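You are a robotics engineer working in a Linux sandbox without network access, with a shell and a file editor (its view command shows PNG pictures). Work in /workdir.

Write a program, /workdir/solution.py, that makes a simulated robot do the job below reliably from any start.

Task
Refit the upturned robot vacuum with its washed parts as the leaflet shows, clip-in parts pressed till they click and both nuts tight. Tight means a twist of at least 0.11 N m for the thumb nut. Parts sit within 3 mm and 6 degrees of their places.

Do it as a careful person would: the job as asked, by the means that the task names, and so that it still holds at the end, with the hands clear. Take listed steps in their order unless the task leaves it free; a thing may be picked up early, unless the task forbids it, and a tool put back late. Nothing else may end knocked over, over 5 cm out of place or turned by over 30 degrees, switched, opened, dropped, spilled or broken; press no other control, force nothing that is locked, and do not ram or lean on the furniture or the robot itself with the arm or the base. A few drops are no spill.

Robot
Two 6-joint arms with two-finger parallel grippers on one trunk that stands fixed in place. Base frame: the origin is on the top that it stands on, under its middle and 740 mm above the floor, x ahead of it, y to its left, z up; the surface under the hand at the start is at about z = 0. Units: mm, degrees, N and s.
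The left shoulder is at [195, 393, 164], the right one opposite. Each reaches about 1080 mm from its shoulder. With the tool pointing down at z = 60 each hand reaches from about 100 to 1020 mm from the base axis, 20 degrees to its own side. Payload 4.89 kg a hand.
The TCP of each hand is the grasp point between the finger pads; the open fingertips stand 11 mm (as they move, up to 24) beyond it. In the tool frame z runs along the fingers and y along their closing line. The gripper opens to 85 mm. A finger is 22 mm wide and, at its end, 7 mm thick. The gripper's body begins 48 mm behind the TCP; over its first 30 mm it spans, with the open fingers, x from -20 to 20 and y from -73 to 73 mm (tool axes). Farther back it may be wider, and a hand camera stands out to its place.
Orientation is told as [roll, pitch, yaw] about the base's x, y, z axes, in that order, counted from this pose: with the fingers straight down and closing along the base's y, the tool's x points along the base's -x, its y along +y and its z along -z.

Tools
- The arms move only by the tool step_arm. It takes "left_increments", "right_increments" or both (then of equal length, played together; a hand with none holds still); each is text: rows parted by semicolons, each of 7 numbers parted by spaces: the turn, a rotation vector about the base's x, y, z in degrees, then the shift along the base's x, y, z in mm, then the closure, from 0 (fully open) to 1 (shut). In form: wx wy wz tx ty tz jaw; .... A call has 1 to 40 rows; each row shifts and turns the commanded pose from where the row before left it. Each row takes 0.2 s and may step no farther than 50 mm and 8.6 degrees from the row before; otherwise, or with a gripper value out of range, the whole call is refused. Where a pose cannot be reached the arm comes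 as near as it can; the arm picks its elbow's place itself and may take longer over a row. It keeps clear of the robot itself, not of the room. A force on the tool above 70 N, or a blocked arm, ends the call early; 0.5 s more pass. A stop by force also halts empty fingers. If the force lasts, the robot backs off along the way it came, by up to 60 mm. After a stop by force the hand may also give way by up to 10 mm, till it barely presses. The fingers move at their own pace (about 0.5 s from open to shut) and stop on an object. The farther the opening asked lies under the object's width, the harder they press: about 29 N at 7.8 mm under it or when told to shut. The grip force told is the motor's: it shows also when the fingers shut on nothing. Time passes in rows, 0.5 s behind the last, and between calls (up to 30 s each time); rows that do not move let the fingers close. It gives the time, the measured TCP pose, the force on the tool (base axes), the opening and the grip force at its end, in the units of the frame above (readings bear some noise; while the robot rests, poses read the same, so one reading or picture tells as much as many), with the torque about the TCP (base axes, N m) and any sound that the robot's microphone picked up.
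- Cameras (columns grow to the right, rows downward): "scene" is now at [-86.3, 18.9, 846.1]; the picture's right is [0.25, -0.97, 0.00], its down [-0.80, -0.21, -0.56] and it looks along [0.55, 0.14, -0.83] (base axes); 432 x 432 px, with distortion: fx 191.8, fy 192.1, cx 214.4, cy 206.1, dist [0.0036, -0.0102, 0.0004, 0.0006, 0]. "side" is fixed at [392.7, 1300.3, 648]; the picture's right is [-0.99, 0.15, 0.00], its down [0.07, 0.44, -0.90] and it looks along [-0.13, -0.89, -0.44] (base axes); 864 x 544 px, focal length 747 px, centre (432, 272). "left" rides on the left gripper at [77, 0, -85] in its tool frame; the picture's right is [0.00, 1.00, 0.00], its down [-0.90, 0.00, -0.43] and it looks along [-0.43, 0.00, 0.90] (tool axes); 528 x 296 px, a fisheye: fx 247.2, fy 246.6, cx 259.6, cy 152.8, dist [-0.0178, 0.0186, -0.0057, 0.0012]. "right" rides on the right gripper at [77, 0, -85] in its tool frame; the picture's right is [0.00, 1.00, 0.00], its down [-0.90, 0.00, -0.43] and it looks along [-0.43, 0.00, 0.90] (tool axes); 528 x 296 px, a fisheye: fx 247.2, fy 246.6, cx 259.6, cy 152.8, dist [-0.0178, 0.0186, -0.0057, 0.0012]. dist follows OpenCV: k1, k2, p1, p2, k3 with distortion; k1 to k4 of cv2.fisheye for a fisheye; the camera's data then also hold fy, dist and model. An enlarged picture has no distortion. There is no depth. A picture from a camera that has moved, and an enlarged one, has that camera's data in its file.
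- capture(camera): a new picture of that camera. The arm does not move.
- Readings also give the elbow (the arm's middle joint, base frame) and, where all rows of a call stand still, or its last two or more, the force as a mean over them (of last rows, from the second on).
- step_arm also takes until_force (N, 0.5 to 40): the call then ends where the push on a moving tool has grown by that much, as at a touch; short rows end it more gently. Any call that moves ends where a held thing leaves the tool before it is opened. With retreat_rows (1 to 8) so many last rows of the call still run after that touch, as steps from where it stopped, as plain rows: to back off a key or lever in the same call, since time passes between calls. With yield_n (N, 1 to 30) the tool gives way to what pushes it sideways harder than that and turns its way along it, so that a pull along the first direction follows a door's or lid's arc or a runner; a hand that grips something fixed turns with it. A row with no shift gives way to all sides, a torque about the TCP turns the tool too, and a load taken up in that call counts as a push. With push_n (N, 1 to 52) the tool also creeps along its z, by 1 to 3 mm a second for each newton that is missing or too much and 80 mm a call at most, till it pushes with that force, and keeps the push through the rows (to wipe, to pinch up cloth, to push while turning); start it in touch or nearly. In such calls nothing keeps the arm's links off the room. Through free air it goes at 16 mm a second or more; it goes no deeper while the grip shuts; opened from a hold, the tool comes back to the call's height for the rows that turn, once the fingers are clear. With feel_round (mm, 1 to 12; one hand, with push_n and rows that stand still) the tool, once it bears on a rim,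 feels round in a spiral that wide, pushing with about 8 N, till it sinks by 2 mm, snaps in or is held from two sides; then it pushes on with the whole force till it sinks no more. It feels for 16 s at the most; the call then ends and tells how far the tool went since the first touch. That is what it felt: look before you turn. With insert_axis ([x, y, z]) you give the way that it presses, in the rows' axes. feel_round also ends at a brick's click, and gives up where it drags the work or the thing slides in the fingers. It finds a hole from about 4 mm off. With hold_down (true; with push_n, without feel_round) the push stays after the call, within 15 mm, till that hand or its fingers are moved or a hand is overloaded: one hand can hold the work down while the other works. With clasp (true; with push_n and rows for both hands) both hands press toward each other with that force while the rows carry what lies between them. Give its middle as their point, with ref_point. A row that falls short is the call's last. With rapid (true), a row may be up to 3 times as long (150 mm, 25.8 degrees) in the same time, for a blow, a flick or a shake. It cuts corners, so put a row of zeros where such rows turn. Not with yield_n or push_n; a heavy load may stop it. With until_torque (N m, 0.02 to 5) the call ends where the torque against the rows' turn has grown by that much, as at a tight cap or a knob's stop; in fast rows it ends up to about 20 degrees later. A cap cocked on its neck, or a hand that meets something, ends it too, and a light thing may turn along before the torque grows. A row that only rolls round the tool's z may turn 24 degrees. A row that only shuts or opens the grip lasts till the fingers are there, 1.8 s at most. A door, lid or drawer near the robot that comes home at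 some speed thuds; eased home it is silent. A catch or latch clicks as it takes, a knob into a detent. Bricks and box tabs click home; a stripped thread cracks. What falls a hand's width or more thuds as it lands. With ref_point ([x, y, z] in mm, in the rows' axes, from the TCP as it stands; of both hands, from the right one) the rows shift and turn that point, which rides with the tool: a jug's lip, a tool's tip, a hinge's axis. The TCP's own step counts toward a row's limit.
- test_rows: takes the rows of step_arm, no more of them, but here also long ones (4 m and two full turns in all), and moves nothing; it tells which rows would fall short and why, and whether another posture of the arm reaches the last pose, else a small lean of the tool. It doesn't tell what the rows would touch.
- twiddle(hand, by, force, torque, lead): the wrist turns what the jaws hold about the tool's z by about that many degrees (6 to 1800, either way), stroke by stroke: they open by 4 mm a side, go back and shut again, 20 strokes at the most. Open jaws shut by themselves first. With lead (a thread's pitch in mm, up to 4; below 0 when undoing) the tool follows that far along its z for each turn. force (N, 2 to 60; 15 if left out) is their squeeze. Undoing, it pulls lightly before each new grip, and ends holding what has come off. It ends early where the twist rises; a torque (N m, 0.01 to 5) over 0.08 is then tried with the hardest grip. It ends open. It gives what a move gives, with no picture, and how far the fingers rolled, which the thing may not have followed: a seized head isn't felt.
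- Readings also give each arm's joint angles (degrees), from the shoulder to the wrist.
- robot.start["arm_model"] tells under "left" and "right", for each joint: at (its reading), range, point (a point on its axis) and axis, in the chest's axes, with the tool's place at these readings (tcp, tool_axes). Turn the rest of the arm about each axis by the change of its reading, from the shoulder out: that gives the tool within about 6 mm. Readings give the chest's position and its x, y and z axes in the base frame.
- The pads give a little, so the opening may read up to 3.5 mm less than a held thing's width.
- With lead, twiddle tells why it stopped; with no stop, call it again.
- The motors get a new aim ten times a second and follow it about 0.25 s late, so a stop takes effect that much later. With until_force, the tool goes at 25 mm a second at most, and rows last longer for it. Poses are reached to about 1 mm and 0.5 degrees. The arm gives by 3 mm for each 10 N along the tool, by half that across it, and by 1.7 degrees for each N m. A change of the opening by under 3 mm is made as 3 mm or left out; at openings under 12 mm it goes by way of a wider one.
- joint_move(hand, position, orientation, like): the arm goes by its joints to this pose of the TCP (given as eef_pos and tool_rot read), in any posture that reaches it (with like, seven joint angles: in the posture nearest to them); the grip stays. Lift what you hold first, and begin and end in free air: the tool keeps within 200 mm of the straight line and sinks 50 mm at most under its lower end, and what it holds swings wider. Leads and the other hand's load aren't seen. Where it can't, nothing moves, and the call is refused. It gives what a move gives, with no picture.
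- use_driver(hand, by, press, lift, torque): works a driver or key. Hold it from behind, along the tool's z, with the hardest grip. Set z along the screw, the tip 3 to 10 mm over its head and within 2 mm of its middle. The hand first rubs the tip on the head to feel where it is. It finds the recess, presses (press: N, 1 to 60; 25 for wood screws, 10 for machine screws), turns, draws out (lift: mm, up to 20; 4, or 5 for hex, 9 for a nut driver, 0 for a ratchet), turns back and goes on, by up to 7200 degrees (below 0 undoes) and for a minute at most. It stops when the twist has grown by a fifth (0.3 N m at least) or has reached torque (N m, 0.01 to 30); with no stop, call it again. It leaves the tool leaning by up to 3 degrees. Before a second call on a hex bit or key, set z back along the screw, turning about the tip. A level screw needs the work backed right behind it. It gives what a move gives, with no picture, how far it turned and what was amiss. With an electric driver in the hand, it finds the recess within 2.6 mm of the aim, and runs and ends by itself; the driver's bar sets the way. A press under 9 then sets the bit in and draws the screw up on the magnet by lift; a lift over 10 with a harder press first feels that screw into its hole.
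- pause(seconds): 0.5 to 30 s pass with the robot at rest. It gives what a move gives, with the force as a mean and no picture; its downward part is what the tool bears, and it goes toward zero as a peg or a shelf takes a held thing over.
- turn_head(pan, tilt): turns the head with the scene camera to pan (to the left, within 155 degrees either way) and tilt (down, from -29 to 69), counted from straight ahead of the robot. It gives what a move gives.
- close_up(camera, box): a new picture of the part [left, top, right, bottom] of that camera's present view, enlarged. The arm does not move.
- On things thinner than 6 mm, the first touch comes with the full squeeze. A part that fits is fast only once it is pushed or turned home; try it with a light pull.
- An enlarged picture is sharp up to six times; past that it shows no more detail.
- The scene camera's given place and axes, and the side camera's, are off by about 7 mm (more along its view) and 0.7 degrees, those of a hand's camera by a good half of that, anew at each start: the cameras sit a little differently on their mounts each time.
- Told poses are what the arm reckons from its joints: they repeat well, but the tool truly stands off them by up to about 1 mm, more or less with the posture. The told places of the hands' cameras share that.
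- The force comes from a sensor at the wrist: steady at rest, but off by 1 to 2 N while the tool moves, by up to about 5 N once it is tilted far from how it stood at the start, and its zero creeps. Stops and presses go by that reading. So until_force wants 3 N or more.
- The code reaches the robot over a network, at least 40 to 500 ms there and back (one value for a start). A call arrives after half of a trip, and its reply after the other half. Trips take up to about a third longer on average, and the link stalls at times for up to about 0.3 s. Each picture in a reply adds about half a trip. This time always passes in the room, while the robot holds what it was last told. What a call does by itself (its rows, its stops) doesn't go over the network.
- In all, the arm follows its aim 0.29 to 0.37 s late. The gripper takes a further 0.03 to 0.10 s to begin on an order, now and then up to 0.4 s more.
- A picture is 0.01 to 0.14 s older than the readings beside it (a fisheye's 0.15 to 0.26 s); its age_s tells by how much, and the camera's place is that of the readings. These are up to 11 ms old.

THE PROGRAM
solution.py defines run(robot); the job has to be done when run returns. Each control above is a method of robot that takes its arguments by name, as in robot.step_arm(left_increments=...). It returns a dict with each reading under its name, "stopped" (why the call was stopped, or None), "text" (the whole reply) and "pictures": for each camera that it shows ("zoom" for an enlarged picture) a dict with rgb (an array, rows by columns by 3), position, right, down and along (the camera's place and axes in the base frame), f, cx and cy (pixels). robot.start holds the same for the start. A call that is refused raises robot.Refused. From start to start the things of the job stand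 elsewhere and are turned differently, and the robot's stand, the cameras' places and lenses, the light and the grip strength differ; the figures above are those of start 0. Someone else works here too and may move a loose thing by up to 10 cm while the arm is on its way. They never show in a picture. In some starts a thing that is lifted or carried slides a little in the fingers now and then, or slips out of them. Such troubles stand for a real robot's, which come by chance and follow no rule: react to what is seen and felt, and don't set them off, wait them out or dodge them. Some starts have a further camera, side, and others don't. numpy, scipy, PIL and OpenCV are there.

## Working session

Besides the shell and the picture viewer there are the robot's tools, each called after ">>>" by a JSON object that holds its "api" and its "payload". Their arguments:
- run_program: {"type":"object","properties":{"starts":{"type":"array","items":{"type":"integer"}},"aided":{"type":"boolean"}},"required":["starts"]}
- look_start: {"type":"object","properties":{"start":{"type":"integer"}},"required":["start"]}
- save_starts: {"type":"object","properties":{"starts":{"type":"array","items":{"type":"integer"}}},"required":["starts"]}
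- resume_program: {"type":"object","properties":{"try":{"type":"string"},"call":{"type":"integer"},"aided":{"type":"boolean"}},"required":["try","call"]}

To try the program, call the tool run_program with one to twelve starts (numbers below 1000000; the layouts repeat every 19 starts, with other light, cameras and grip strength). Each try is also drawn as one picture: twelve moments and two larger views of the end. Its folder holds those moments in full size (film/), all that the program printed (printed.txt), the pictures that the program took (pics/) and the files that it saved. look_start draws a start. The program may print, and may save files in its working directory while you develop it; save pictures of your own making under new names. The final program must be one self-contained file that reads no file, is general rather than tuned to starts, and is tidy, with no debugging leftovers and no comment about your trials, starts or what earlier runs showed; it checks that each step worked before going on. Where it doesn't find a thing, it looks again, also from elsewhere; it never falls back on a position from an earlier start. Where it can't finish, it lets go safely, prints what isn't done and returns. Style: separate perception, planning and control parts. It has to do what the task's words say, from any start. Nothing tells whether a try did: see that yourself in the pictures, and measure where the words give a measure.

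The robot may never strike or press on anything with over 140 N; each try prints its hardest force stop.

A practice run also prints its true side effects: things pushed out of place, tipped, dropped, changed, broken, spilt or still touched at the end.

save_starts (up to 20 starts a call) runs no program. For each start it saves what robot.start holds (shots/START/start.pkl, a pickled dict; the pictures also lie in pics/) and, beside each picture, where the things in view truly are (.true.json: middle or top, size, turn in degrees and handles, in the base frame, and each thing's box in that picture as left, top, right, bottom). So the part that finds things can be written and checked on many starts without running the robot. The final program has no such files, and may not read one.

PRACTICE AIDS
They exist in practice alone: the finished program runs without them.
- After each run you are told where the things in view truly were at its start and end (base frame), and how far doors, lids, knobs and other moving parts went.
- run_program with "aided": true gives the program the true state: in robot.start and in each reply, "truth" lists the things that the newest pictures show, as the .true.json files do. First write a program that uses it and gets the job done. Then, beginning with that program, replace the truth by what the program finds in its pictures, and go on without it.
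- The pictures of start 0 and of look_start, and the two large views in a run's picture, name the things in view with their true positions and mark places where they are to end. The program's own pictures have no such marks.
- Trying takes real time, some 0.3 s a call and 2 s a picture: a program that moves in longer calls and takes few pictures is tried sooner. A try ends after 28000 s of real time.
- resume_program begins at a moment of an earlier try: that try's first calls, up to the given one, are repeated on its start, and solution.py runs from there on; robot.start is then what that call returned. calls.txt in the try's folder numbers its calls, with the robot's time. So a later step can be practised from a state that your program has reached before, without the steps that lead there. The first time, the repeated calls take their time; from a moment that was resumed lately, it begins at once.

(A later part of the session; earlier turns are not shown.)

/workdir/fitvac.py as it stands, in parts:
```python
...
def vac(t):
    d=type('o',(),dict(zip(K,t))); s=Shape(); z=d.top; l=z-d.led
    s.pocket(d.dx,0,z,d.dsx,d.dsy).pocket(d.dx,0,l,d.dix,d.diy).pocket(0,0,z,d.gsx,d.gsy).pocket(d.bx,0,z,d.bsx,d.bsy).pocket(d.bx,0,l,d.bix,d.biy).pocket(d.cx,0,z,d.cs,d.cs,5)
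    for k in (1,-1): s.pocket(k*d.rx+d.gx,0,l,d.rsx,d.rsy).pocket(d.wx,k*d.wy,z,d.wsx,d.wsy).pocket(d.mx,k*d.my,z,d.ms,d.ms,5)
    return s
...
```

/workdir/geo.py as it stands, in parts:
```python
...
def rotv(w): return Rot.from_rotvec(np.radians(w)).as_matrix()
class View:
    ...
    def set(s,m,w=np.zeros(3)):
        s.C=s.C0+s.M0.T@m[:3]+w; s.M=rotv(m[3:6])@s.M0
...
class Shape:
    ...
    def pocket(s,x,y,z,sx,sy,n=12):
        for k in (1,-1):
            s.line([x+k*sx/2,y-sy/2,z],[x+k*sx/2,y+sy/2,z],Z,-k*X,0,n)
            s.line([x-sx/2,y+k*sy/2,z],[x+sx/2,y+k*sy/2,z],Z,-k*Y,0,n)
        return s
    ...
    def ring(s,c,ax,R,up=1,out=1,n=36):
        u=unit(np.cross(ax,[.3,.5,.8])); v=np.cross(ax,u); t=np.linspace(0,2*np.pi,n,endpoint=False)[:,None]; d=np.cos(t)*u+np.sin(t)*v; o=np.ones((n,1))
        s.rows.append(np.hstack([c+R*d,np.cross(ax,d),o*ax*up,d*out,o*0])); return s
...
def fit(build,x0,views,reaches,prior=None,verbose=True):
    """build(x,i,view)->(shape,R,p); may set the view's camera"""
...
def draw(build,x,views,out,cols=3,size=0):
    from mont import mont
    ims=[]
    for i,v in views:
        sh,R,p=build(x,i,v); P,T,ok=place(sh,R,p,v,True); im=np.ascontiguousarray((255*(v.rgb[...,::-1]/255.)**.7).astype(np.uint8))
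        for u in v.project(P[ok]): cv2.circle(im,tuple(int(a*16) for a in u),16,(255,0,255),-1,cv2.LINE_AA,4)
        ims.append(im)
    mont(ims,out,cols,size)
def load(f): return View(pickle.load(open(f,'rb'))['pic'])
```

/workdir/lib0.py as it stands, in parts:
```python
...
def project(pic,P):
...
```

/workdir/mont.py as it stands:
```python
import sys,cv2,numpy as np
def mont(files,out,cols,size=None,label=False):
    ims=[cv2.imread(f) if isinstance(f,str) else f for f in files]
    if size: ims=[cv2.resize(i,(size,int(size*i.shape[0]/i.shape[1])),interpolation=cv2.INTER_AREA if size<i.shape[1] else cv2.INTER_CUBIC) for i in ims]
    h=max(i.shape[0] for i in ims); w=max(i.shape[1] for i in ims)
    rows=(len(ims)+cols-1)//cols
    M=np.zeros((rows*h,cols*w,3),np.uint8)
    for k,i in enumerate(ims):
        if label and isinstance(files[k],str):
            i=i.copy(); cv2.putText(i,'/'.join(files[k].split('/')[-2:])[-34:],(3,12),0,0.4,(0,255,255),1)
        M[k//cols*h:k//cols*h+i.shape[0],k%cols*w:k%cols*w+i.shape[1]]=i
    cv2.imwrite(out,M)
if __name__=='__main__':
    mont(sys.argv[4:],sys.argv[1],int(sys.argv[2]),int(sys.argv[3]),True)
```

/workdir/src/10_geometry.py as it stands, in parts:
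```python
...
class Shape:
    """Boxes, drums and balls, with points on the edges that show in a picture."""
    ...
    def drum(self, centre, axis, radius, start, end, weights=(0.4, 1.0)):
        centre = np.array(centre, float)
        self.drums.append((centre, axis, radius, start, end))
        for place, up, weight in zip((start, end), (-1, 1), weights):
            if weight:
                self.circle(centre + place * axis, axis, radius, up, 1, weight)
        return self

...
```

View /tmp/a.png

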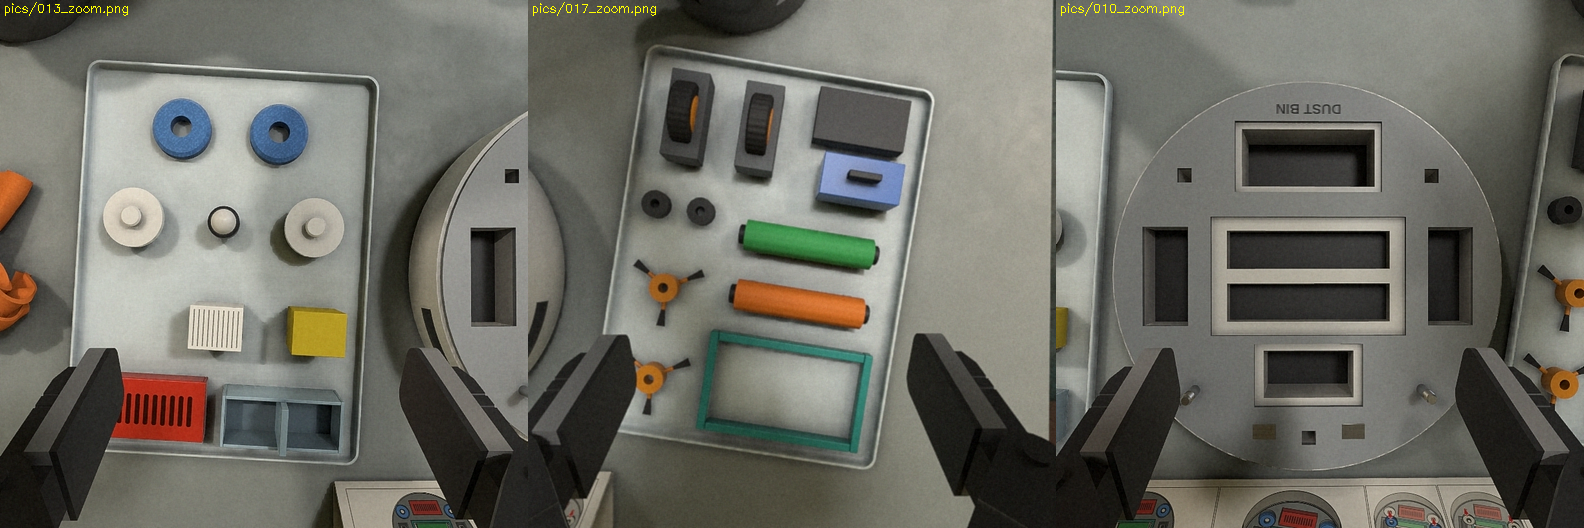

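```bash
cd /workdir; cat fitvac.py; python3 mont.py /tmp/a.png 4 400 runs/008_start0/vr0[0-7].png; python3 mont.py /tmp/b.png 4 400 runs/008_start0/castor?.png runs/008_start0/disc?.png runs/008_start0/roll?.png
```

```text
from geo import *
import glob,functools
np.set_printoptions(precision=2,suppress=True,linewidth=160)
D=dict(top=68,led=3,dx=-94,dsx=56,dsy=117,dix=46,diy=106,gx=0,gsx=94,gsy=155,rx=21,rsx=30,rsy=130,bx=80,bsx=50,bsy=86,bix=38,biy=72,wx=0,wy=113,wsx=78,wsy=36,mx=-79,my=99,ms=11,cx=129,cs=11)
K=list(D)
@functools.lru_cache(8)
def vac(t):
    d=type('o',(),dict(zip(K,t))); s=Shape(); z=d.top; l=z-d.led
    s.pocket(d.dx,0,z,d.dsx,d.dsy).pocket(d.dx,0,l,d.dix,d.diy).pocket(0,0,z,d.gsx,d.gsy).pocket(d.bx,0,z,d.bsx,d.bsy).pocket(d.bx,0,l,d.bix,d.biy).pocket(d.cx,0,z,d.cs,d.cs,5)
    for k in (1,-1): s.pocket(k*d.rx+d.gx,0,l,d.rsx,d.rsy).pocket(d.wx,k*d.wy,z,d.wsx,d.wsy).pocket(d.mx,k*d.my,z,d.ms,d.ms,5)
    return s
fs=sorted(glob.glob('runs/008_start0/vr*.pkl'))+sorted(glob.glob('runs/008_start0/vl*.pkl')); views=[load(f) for f in fs]; side=[int('vl' in f) for f in fs]
if __name__=='__main__':
    def b1(x,i,v):
        v.set(x[6*side[i]:6*side[i]+6]); return vac(tuple(D.values())),rotv([0,0,x[15]]),np.array([360,100,0])+x[12:15]
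    x=fit(b1,np.zeros(16),views,[8,8,5,4,3,2],lambda x:.02*x); print(x)
    def b2(x,i,v):
        v.set(x[6*side[i]:6*side[i]+6]); return vac(tuple(x[16:])),rotv([0,0,x[15]]),np.array([360,100,0])+x[12:15]*[1,1,0]
    D['top']+=x[14]
    x=fit(b2,np.r_[x,list(D.values())],views,[2,1.5,1,1],lambda x:.002*x[:16]); print(x[:16]); print({k:round(float(a),2) for k,a in zip(K,x[16:])})
    pickle.dump(x,open('vac.pkl','wb'))
    draw(b2,x,[(i,views[i]) for i in (0,4,10,12,16,20)],'/tmp/a.png')
```

View /tmp/a.png

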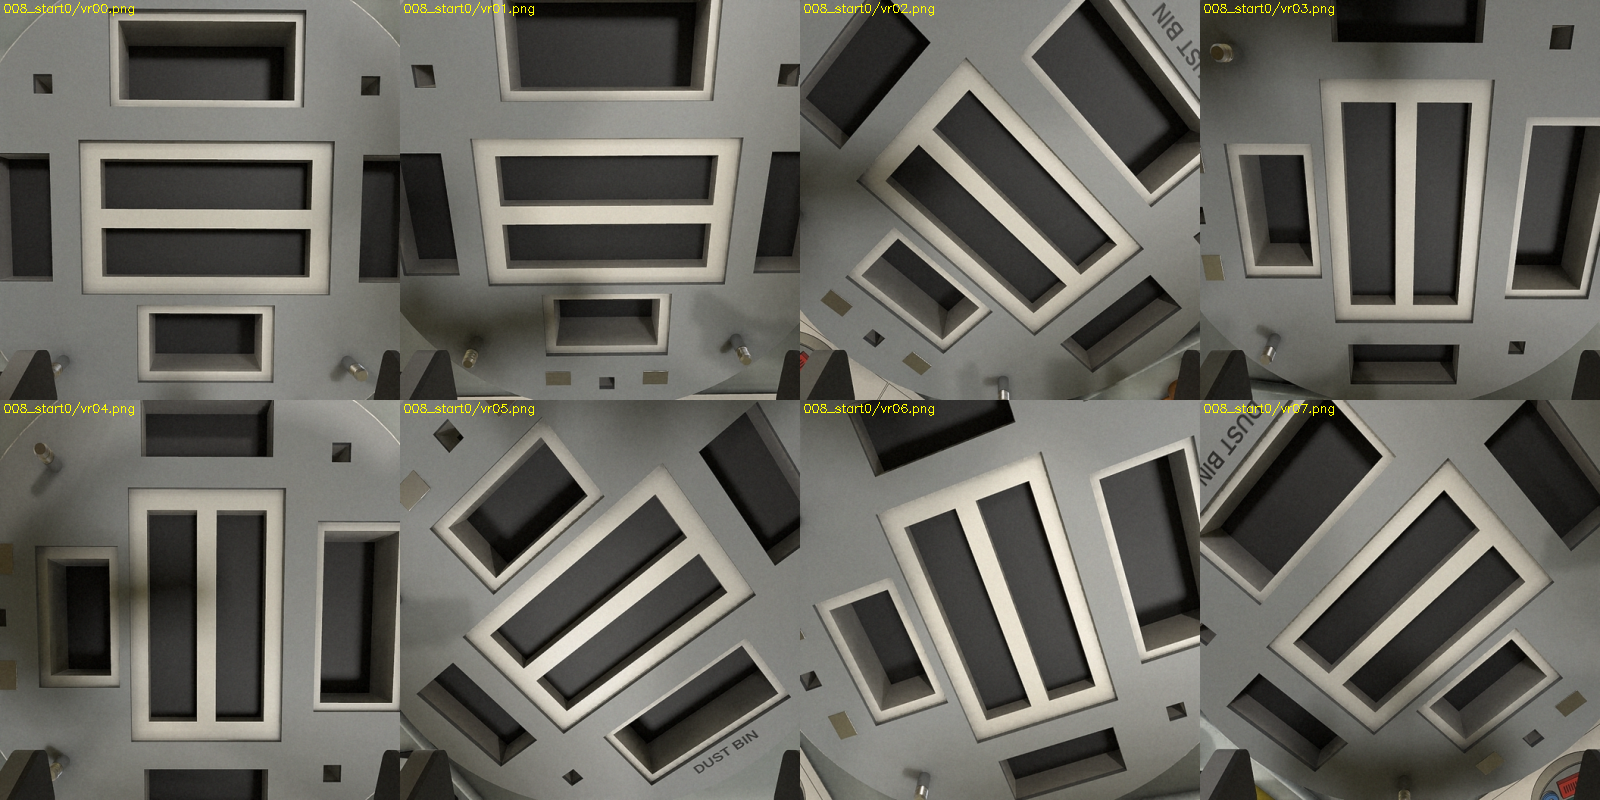

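View /tmp/b.png

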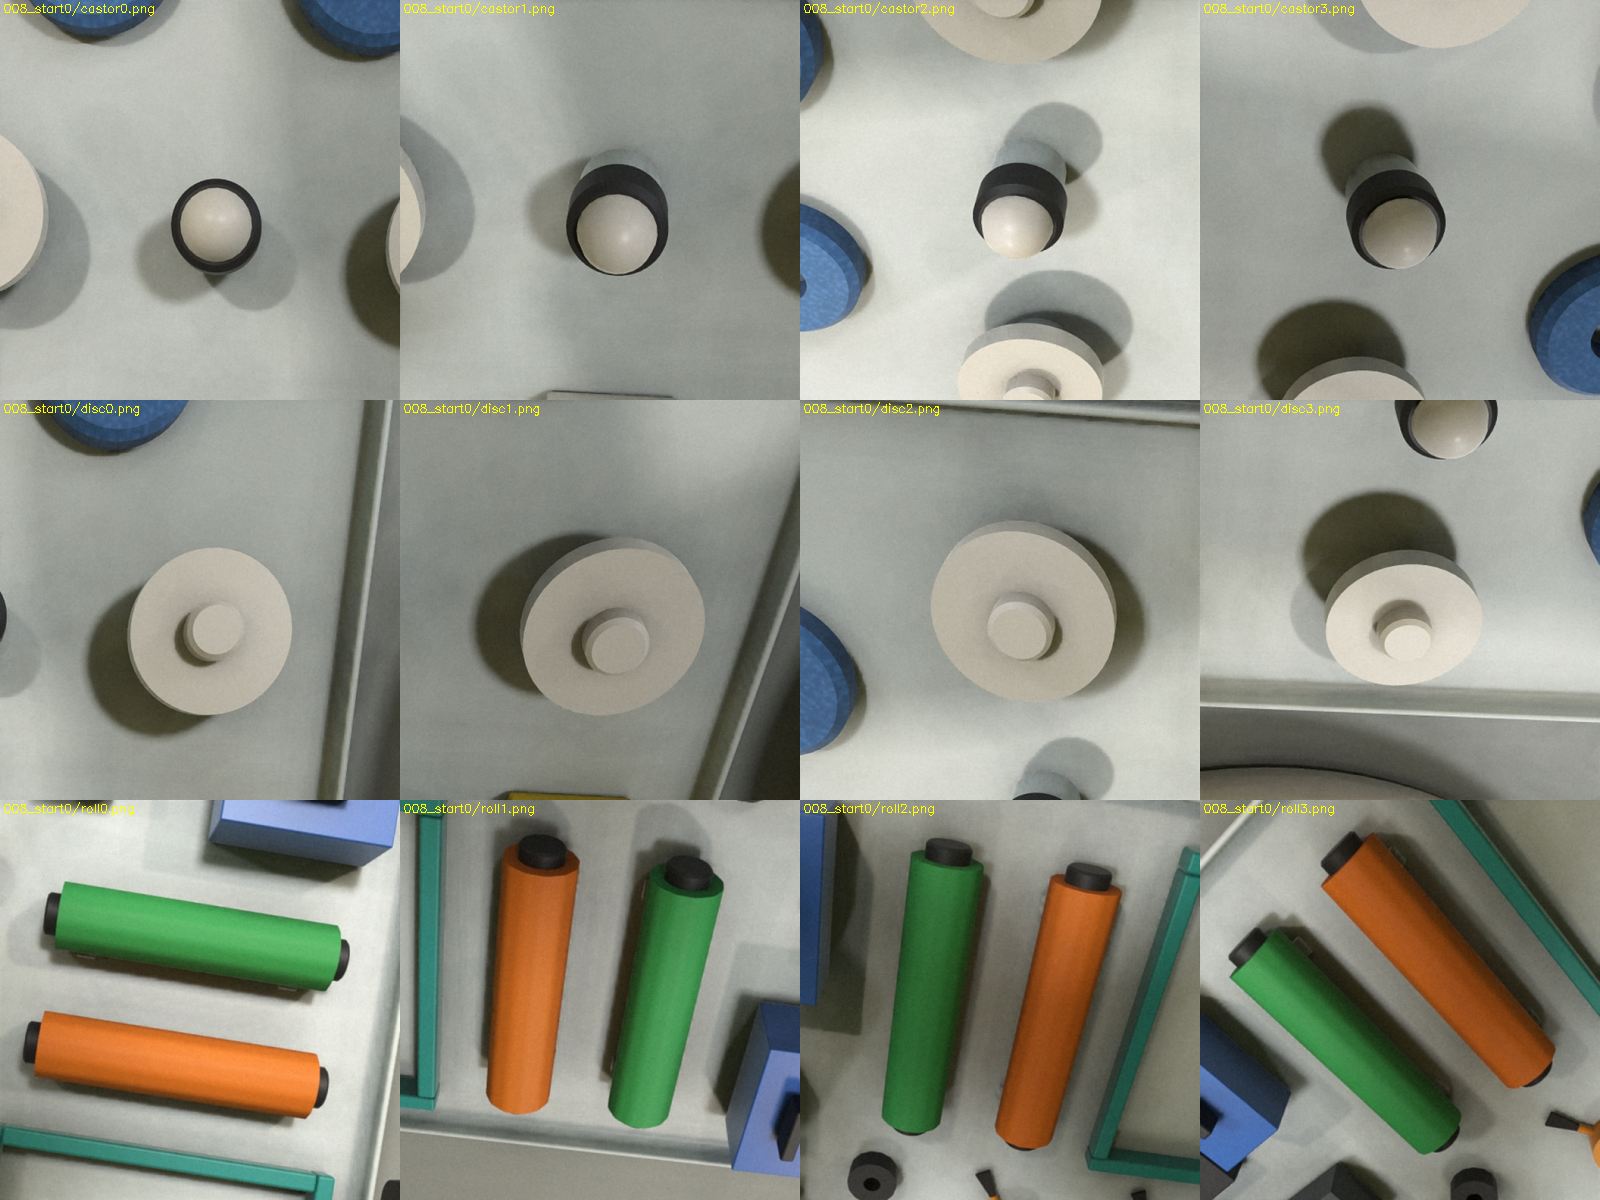

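```bash
cd /workdir; cat > floors.py <<'E'
from fitvac import *
x=pickle.load(open('vac2.pkl','rb')); nd=len(K)
R=rotv([0,0,x[15]]); p=np.array([360,100,0])+x[12:15]*[1,1,0]
for i,v in enumerate(views):
    e=x[16+nd+6*i:16+nd+6*i+6]; m=x[6*side[i]:6*side[i]+6].copy(); m[3:]+=e[3:]; v.set(m,e[:3])
    g=np.log(v.img.mean(2)+10); v.g=np.hypot(cv2.Sobel(g,cv2.CV_32F,1,0),cv2.Sobel(g,cv2.CV_32F,0,1))
print(dict(zip(K,x[16:].round(2))))
for name,(cx,cy,top,sx,sy) in dict(dust=(-94,0,62,45.4,105.4),batt=(78,0,62,37.4,71.4),r1=(21,0,62,30.2,129.4),r2=(-21,0,62,30.2,129.4),d1=(0,112,66,77.5,35.5),d2=(0,-112,66,77.5,35.5),m=(-79,97,66,11.05,11.05),c=(127,0,66,11.05,11.05)).items():
    out=[]
    for z in np.arange(0,top-4,.25):
        s=Shape().pocket(cx,cy,z,sx,sy); P=np.vstack(s.rows)[:,:3]; vals=[]
        for v in views:
            eye=R.T@(v.C-p); q=P+(eye-P)*((top-z)/(eye[2]-z))
            ok=(abs(q[:,0]-cx)<sx/2-.0)&(abs(q[:,1]-cy)<sy/2-.0)&(np.linalg.norm((q-P)[:,:2],axis=1)>2.5)
            ok&=np.minimum(sx/2-abs(q[:,0]-cx),sy/2-abs(q[:,1]-cy))>2
            uv=v.project(P@R.T+p); ok&=(uv>3).all(1)&(uv<524).all(1)
            if ok.any(): vals+=list(cv2.remap(v.g,uv[ok,:1].astype('f'),uv[ok,1:].astype('f'),1).ravel())
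        out.append((np.median(vals) if len(vals)>8 else 0,z))
    print(name,[(round(float(a),2),float(z)) for a,z in sorted(out)[::-1][:4]])
E
python3 floors.py
```

```text
{'top': np.float64(66.43), 'led': np.float64(3.94), 'dx': np.float64(-93.67), 'dsx': np.float64(55.35), 'dsy': np.float64(115.22), 'dix': np.float64(45.28), 'diy': np.float64(105.09), 'gx': np.float64(0.03), 'gsx': np.float64(93.21), 'gsy': np.float64(153.09), 'rx': np.float64(20.94), 'rsx': np.float64(30.11), 'rsy': np.float64(129.01), 'bx': np.float64(77.8), 'bsx': np.float64(49.36), 'bsy': np.float64(85.39), 'bix': np.float64(37.28), 'biy': np.float64(71.22), 'wx': np.float64(0.05), 'wy': np.float64(111.68), 'wsx': np.float64(77.28), 'wsy': np.float64(35.36), 'mx': np.float64(-78.72), 'my': np.float64(96.69), 'ms': np.float64(11.03), 'cx': np.float64(126.69), 'cs': np.float64(11.01)}
dust [(2.63, 24.0), (2.58, 23.75), (2.56, 24.25), (2.52, 23.5)]
batt [(2.11, 24.5), (2.1, 24.25), (2.07, 24.0), (2.05, 24.75)]
r1 [(2.34, 48.75), (2.33, 49.0), (2.32, 49.25), (2.25, 48.5)]
r2 [(2.25, 48.75), (2.21, 49.0), (2.19, 49.25), (2.16, 48.5)]
d1 [(2.44, 39.5), (2.43, 39.75), (2.35, 39.25), (2.34, 40.0)]
d2 [(2.29, 39.75), (2.23, 40.0), (2.2, 39.5), (2.11, 40.25)]
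m [(0.94, 61.75), (0.81, 61.5), (0.64, 61.25), (0.47, 61.0)]
c [(0.96, 61.75), (0.78, 61.5), (0.58, 61.25), (0.52, 53.75)]
```

```bash
cd /workdir; python3 - <<'E'
import pickle,numpy as np
for s in range(19):
    st=pickle.load(open(f'shots/{s}/start.pkl','rb'))
    print(s,st['left_eef_pos'],st['left_joint angles'],st['right_eef_pos'],st['right_tool_rot'],list(st['pictures']),[st['pictures']['right'][k] for k in ('f','cx','cy')], st['pictures']['right']['rgb'].shape)
print([k for k in st]); print(st['arm_model']['left']); print({k:v for k,v in st['pictures']['right'].items() if k!='rgb'})
E
cat > rimfit.py <<'E'
from fitvac import *
x=pickle.load(open('vac2.pkl','rb')); nd=len(K); MO=pickle.load(open('mount0.pkl','rb'))
D2=dict(top=66,led=4,dx=-94,dsx=55.4,dsy=115.4,dix=45.4,diy=105.4,gx=0,gsx=93.4,gsy=153.4,rx=21,rsx=30.2,rsy=129.4,bx=78,bsx=49.4,bsy=85.4,bix=37.4,biy=71.4,wx=0,wy=112,wsx=77.4,wsy=35.4,mx=-79,my=97,ms=11.05,cx=127,cs=11.05)
n=len(views)
def b3(x,i,v):
    e=x[4+6*i:4+6*i+6]; m=MO[side[i]].copy(); m[3:]+=e[3:]
    v.set(m,e[:3]); return vac(tuple(D2.values())),rotv([0,0,x[3]]),np.array([360,100,0])+x[:3]
pw=np.tile([.3,.3,.3,2,2,2],n)
y=fit(b3,np.zeros(4+6*n),views,[2,1.5,1,.8],lambda x:np.r_[.002*x[:4],pw*x[4:]]); print(y[:4])
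def b4(x,i,v):
    _,R,p=b3(y,i,v); s=Shape().ring(66*Z,Z,x[0],n=200)
    for k in (1,-1):
        s.pocket(x[1],k*x[2],66+x[5],x[3],x[4],5); s.drum([x[6],k*x[7],0],Z,x[8],66,x[9],(1,0))
    return s,R,p
z=fit(b4,[152,123,35,12,18,0,89,89,4,90],views,[3,2,1.5,1,.8]); print(z)
draw(b4,z,[(i,views[i]) for i in (0,1,3,4,12,20)],'/tmp/a.png')
E
python3 rimfit.py
```

```text
0 [292.7, 894.3, 340.5] [-78.6, 2.6, 0.0, 88.3, 90.9, 89.9, -78.6] [552.8, -96.1, 290.6] [0.0, 0.0, 0.0] ['scene', 'right', 'left', 'side'] [247.2, 259.6, 152.8] (296, 528, 3)
1 [501.1, 373.5, 303.5] [-11.5, -9.1, 0.0, 104.7, 95.6, 90.0, -11.5] [466.8, -87.6, 355.2] [0.0, 0.0, 0.0] ['scene', 'right', 'left', 'side'] [247.2, 259.6, 152.8] (296, 528, 3)
2 [252.8, 906.2, 304.0] [-83.2, 2.1, 0.0, 94.1, 96.3, 90.0, -83.2] [560.3, -31.0, 311.8] [0.0, 0.0, 0.0] ['scene', 'right', 'left', 'side'] [247.2, 259.6, 152.8] (296, 528, 3)
3 [514.7, 222.9, 351.6] [7.7, -2.0, 0.0, 91.3, 89.3, 90.0, 7.7] [606.0, -238.7, 334.9] [0.1, 0.0, 0.0] ['scene', 'right', 'left', 'side'] [247.2, 259.6, 152.8] (296, 528, 3)
4 [617.5, 416.7, 312.9] [-13.5, 6.8, 0.0, 87.8, 94.6, 90.1, -13.5] [550.5, -107.4, 275.6] [0.0, 0.0, 0.0] ['scene', 'right', 'left', 'side'] [247.2, 259.6, 152.8] (296, 528, 3)
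5 [222.4, 768.7, 356.1] [-85.4, -17.8, 0.0, 103.5, 85.7, 90.0, -85.4] [469.8, -67.2, 370.5] [0.0, 0.0, 0.0] ['scene', 'right', 'left', 'side'] [247.2, 259.6, 152.8] (296, 528, 3)
6 [507.0, 240.4, 338.3] [5.7, -4.0, 0.0, 95.1, 91.2, 89.9, 5.7] [519.2, -212.6, 312.5] [0.0, 0.0, 0.0] ['scene', 'right', 'left', 'side'] [247.2, 259.6, 152.8] (296, 528, 3)
7 [647.1, 444.5, 296.5] [-15.6, 11.2, 0.0, 85.0, 96.2, 90.0, -15.6] [556.8, -72.3, 289.7] [0.0, 0.0, -0.1] ['scene', 'right', 'left', 'side'] [247.2, 259.6, 152.8] (296, 528, 3)
8 [634.0, 310.7, 338.4] [-2.5, 10.4, 0.0, 79.9, 90.3, 90.0, -2.5] [457.6, -126.5, 359.6] [0.0, 0.0, 0.0] ['scene', 'right', 'left', 'side'] [247.2, 259.6, 152.8] (296, 528, 3)
9 [593.5, 238.5, 324.0] [5.0, 7.6, 0.0, 85.3, 92.8, 90.0, 5.1] [511.6, -230.4, 296.1] [0.0, 0.1, 0.1] ['scene', 'right', 'left', 'side'] [247.2, 259.6, 152.8] (296, 528, 3)
10 [639.4, 320.0, 290.4] [-3.4, 11.4, 0.0, 85.7, 97.0, 90.0, -3.4] [428.0, -205.2, 368.5] [0.0, 0.0, 0.0] ['scene', 'right', 'left', 'side'] [247.2, 259.6, 152.8] (296, 528, 3)
11 [195.5, 796.1, 286.0] [-89.8, -15.5, 0.0, 112.2, 96.8, 90.0, -89.8] [560.5, -24.3, 262.3] [0.0, 0.0, 0.0] ['scene', 'right', 'left', 'side'] [247.2, 259.6, 152.8] (296, 528, 3)
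12 [205.7, 765.3, 320.2] [-88.1, -19.5, 0.0, 109.8, 90.2, 90.0, -88.2] [474.5, -3.4, 282.3] [0.0, 0.0, 0.0] ['scene', 'right', 'left', 'side'] [247.2, 259.6, 152.8] (296, 528, 3)
13 [525.2, 197.4, 349.3] [10.5, 0.8, 0.0, 88.9, 89.7, 90.0, 10.5] [426.8, -206.3, 369.2] [0.0, 0.1, 0.0] ['scene', 'right', 'left', 'side'] [247.2, 259.6, 152.8] (296, 528, 3)
14 [504.0, 246.1, 291.6] [5.1, -4.1, 0.0, 102.1, 98.0, 90.0, 5.1] [439.5, -177.7, 367.2] [0.0, 0.0, 0.1] ['scene', 'right', 'left', 'side'] [247.2, 259.6, 152.8] (296, 528, 3)
15 [649.9, 470.4, 320.1] [-17.9, 11.5, 0.0, 81.2, 92.8, 90.1, -18.0] [542.9, -142.4, 356.6] [0.0, -0.1, 0.0] ['scene', 'right', 'left', 'side'] [247.2, 259.6, 152.8] (296, 528, 3)
16 [501.3, 252.2, 303.6] [4.3, -5.0, 0.0, 101.1, 96.1, 90.0, 4.3] [532.8, -175.6, 303.0] [0.0, 0.0, 0.0] ['scene', 'right', 'left', 'side'] [247.2, 259.6, 152.8] (296, 528, 3)
17 [516.0, 219.3, 322.5] [8.1, -1.5, 0.0, 95.0, 93.5, 90.0, 8.1] [602.4, -260.3, 278.8] [0.0, 0.0, 0.0] ['scene', 'right', 'left', 'side'] [247.2, 259.6, 152.8] (296, 528, 3)
18 [159.2, 783.8, 369.9] [-95.5, -18.7, 0.0, 102.0, 83.2, 90.1, -95.7] [513.0, -281.9, 271.8] [0.0, 0.0, 0.0] ['scene', 'right', 'left', 'side'] [247.2, 259.6, 152.8] (296, 528, 3)
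['stopped', 'text', 'time', 'left_eef_pos', 'left_tool_rot', 'left_wrist_force', 'left_wrist_torque', 'left_grip_width', 'left_grip_force', 'left_joint angles', 'left_elbow', 'right_eef_pos', 'right_tool_rot', 'right_wrist_force', 'right_wrist_torque', 'right_grip_width', 'right_grip_force', 'right_joint angles', 'right_elbow', 'chest position', 'chest axes', 'head pan, tilt', 'pictures', 'arm_model']
{'at': [-95.46, -18.67, 0.0, 102.02, 83.24, 90.12, -95.7], 'range': [[-170.0, 170.0], [-95.0, 112.0], [0.0, 0.0], [2.0, 164.0], [-66.0, 273.0], [-170.0, 170.0], [-175.0, 175.0]], 'point': [[60.0, 420.0, 0.0], [197.4, 433.1, 0.0], [197.4, 433.1, 0.0], [79.9, 285.2, 402.7], [42.9, 672.8, 448.1], [169.3, 684.9, 448.1], [159.6, 784.2, 347.9]], 'axis': [[0.0, 0.0, -1.0], [-0.9955, -0.0951, 0.0], [0.0, 0.0, 0.0], [-0.9955, -0.0951, 0.0], [0.9955, 0.0951, 0.0], [-0.0951, 0.9955, -0.0019], [0.002, 0.0021, 1.0]], 'slides': [False, False, False, False, False, False, False], 'tcp': [159.3, 783.9, 205.8], 'tool_axes': [[-1.0, 0.0043, 0.0019], [0.0043, 1.0, -0.0021], [-0.002, -0.0021, -1.0]]}
{'position': array([ 436.3, -281.5,  357.6]), 'right': array([-1.e-04,  1.e+00,  7.e-04]), 'down': array([ 9.029e-01, -2.000e-04,  4.299e-01]), 'along': array([ 4.299e-01,  7.000e-04, -9.029e-01]), 'f': 247.2, 'cx': 259.6, 'cy': 152.8, 'fy': 246.6, 'dist': array([-0.0178,  0.0186, -0.0057,  0.0012]), 'model': 'fisheye', 'age_s': 0.23}
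2 med 0.056 p80 0.122
1.5 med 0.049 p80 0.115
1 med 0.046 p80 0.119
0.8 med 0.045 p80 0.12
[0.22 0.1  0.55 0.04]
3 med 0.128 p80 0.414
2 med 0.105 p80 0.296
1.5 med 0.086 p80 0.229
1 med 0.077 p80 0.196
0.8 med 0.075 p80 0.194
[151.85 122.27  34.97  11.57  18.11   0.35  88.97  88.98   3.96  90.  ]
```

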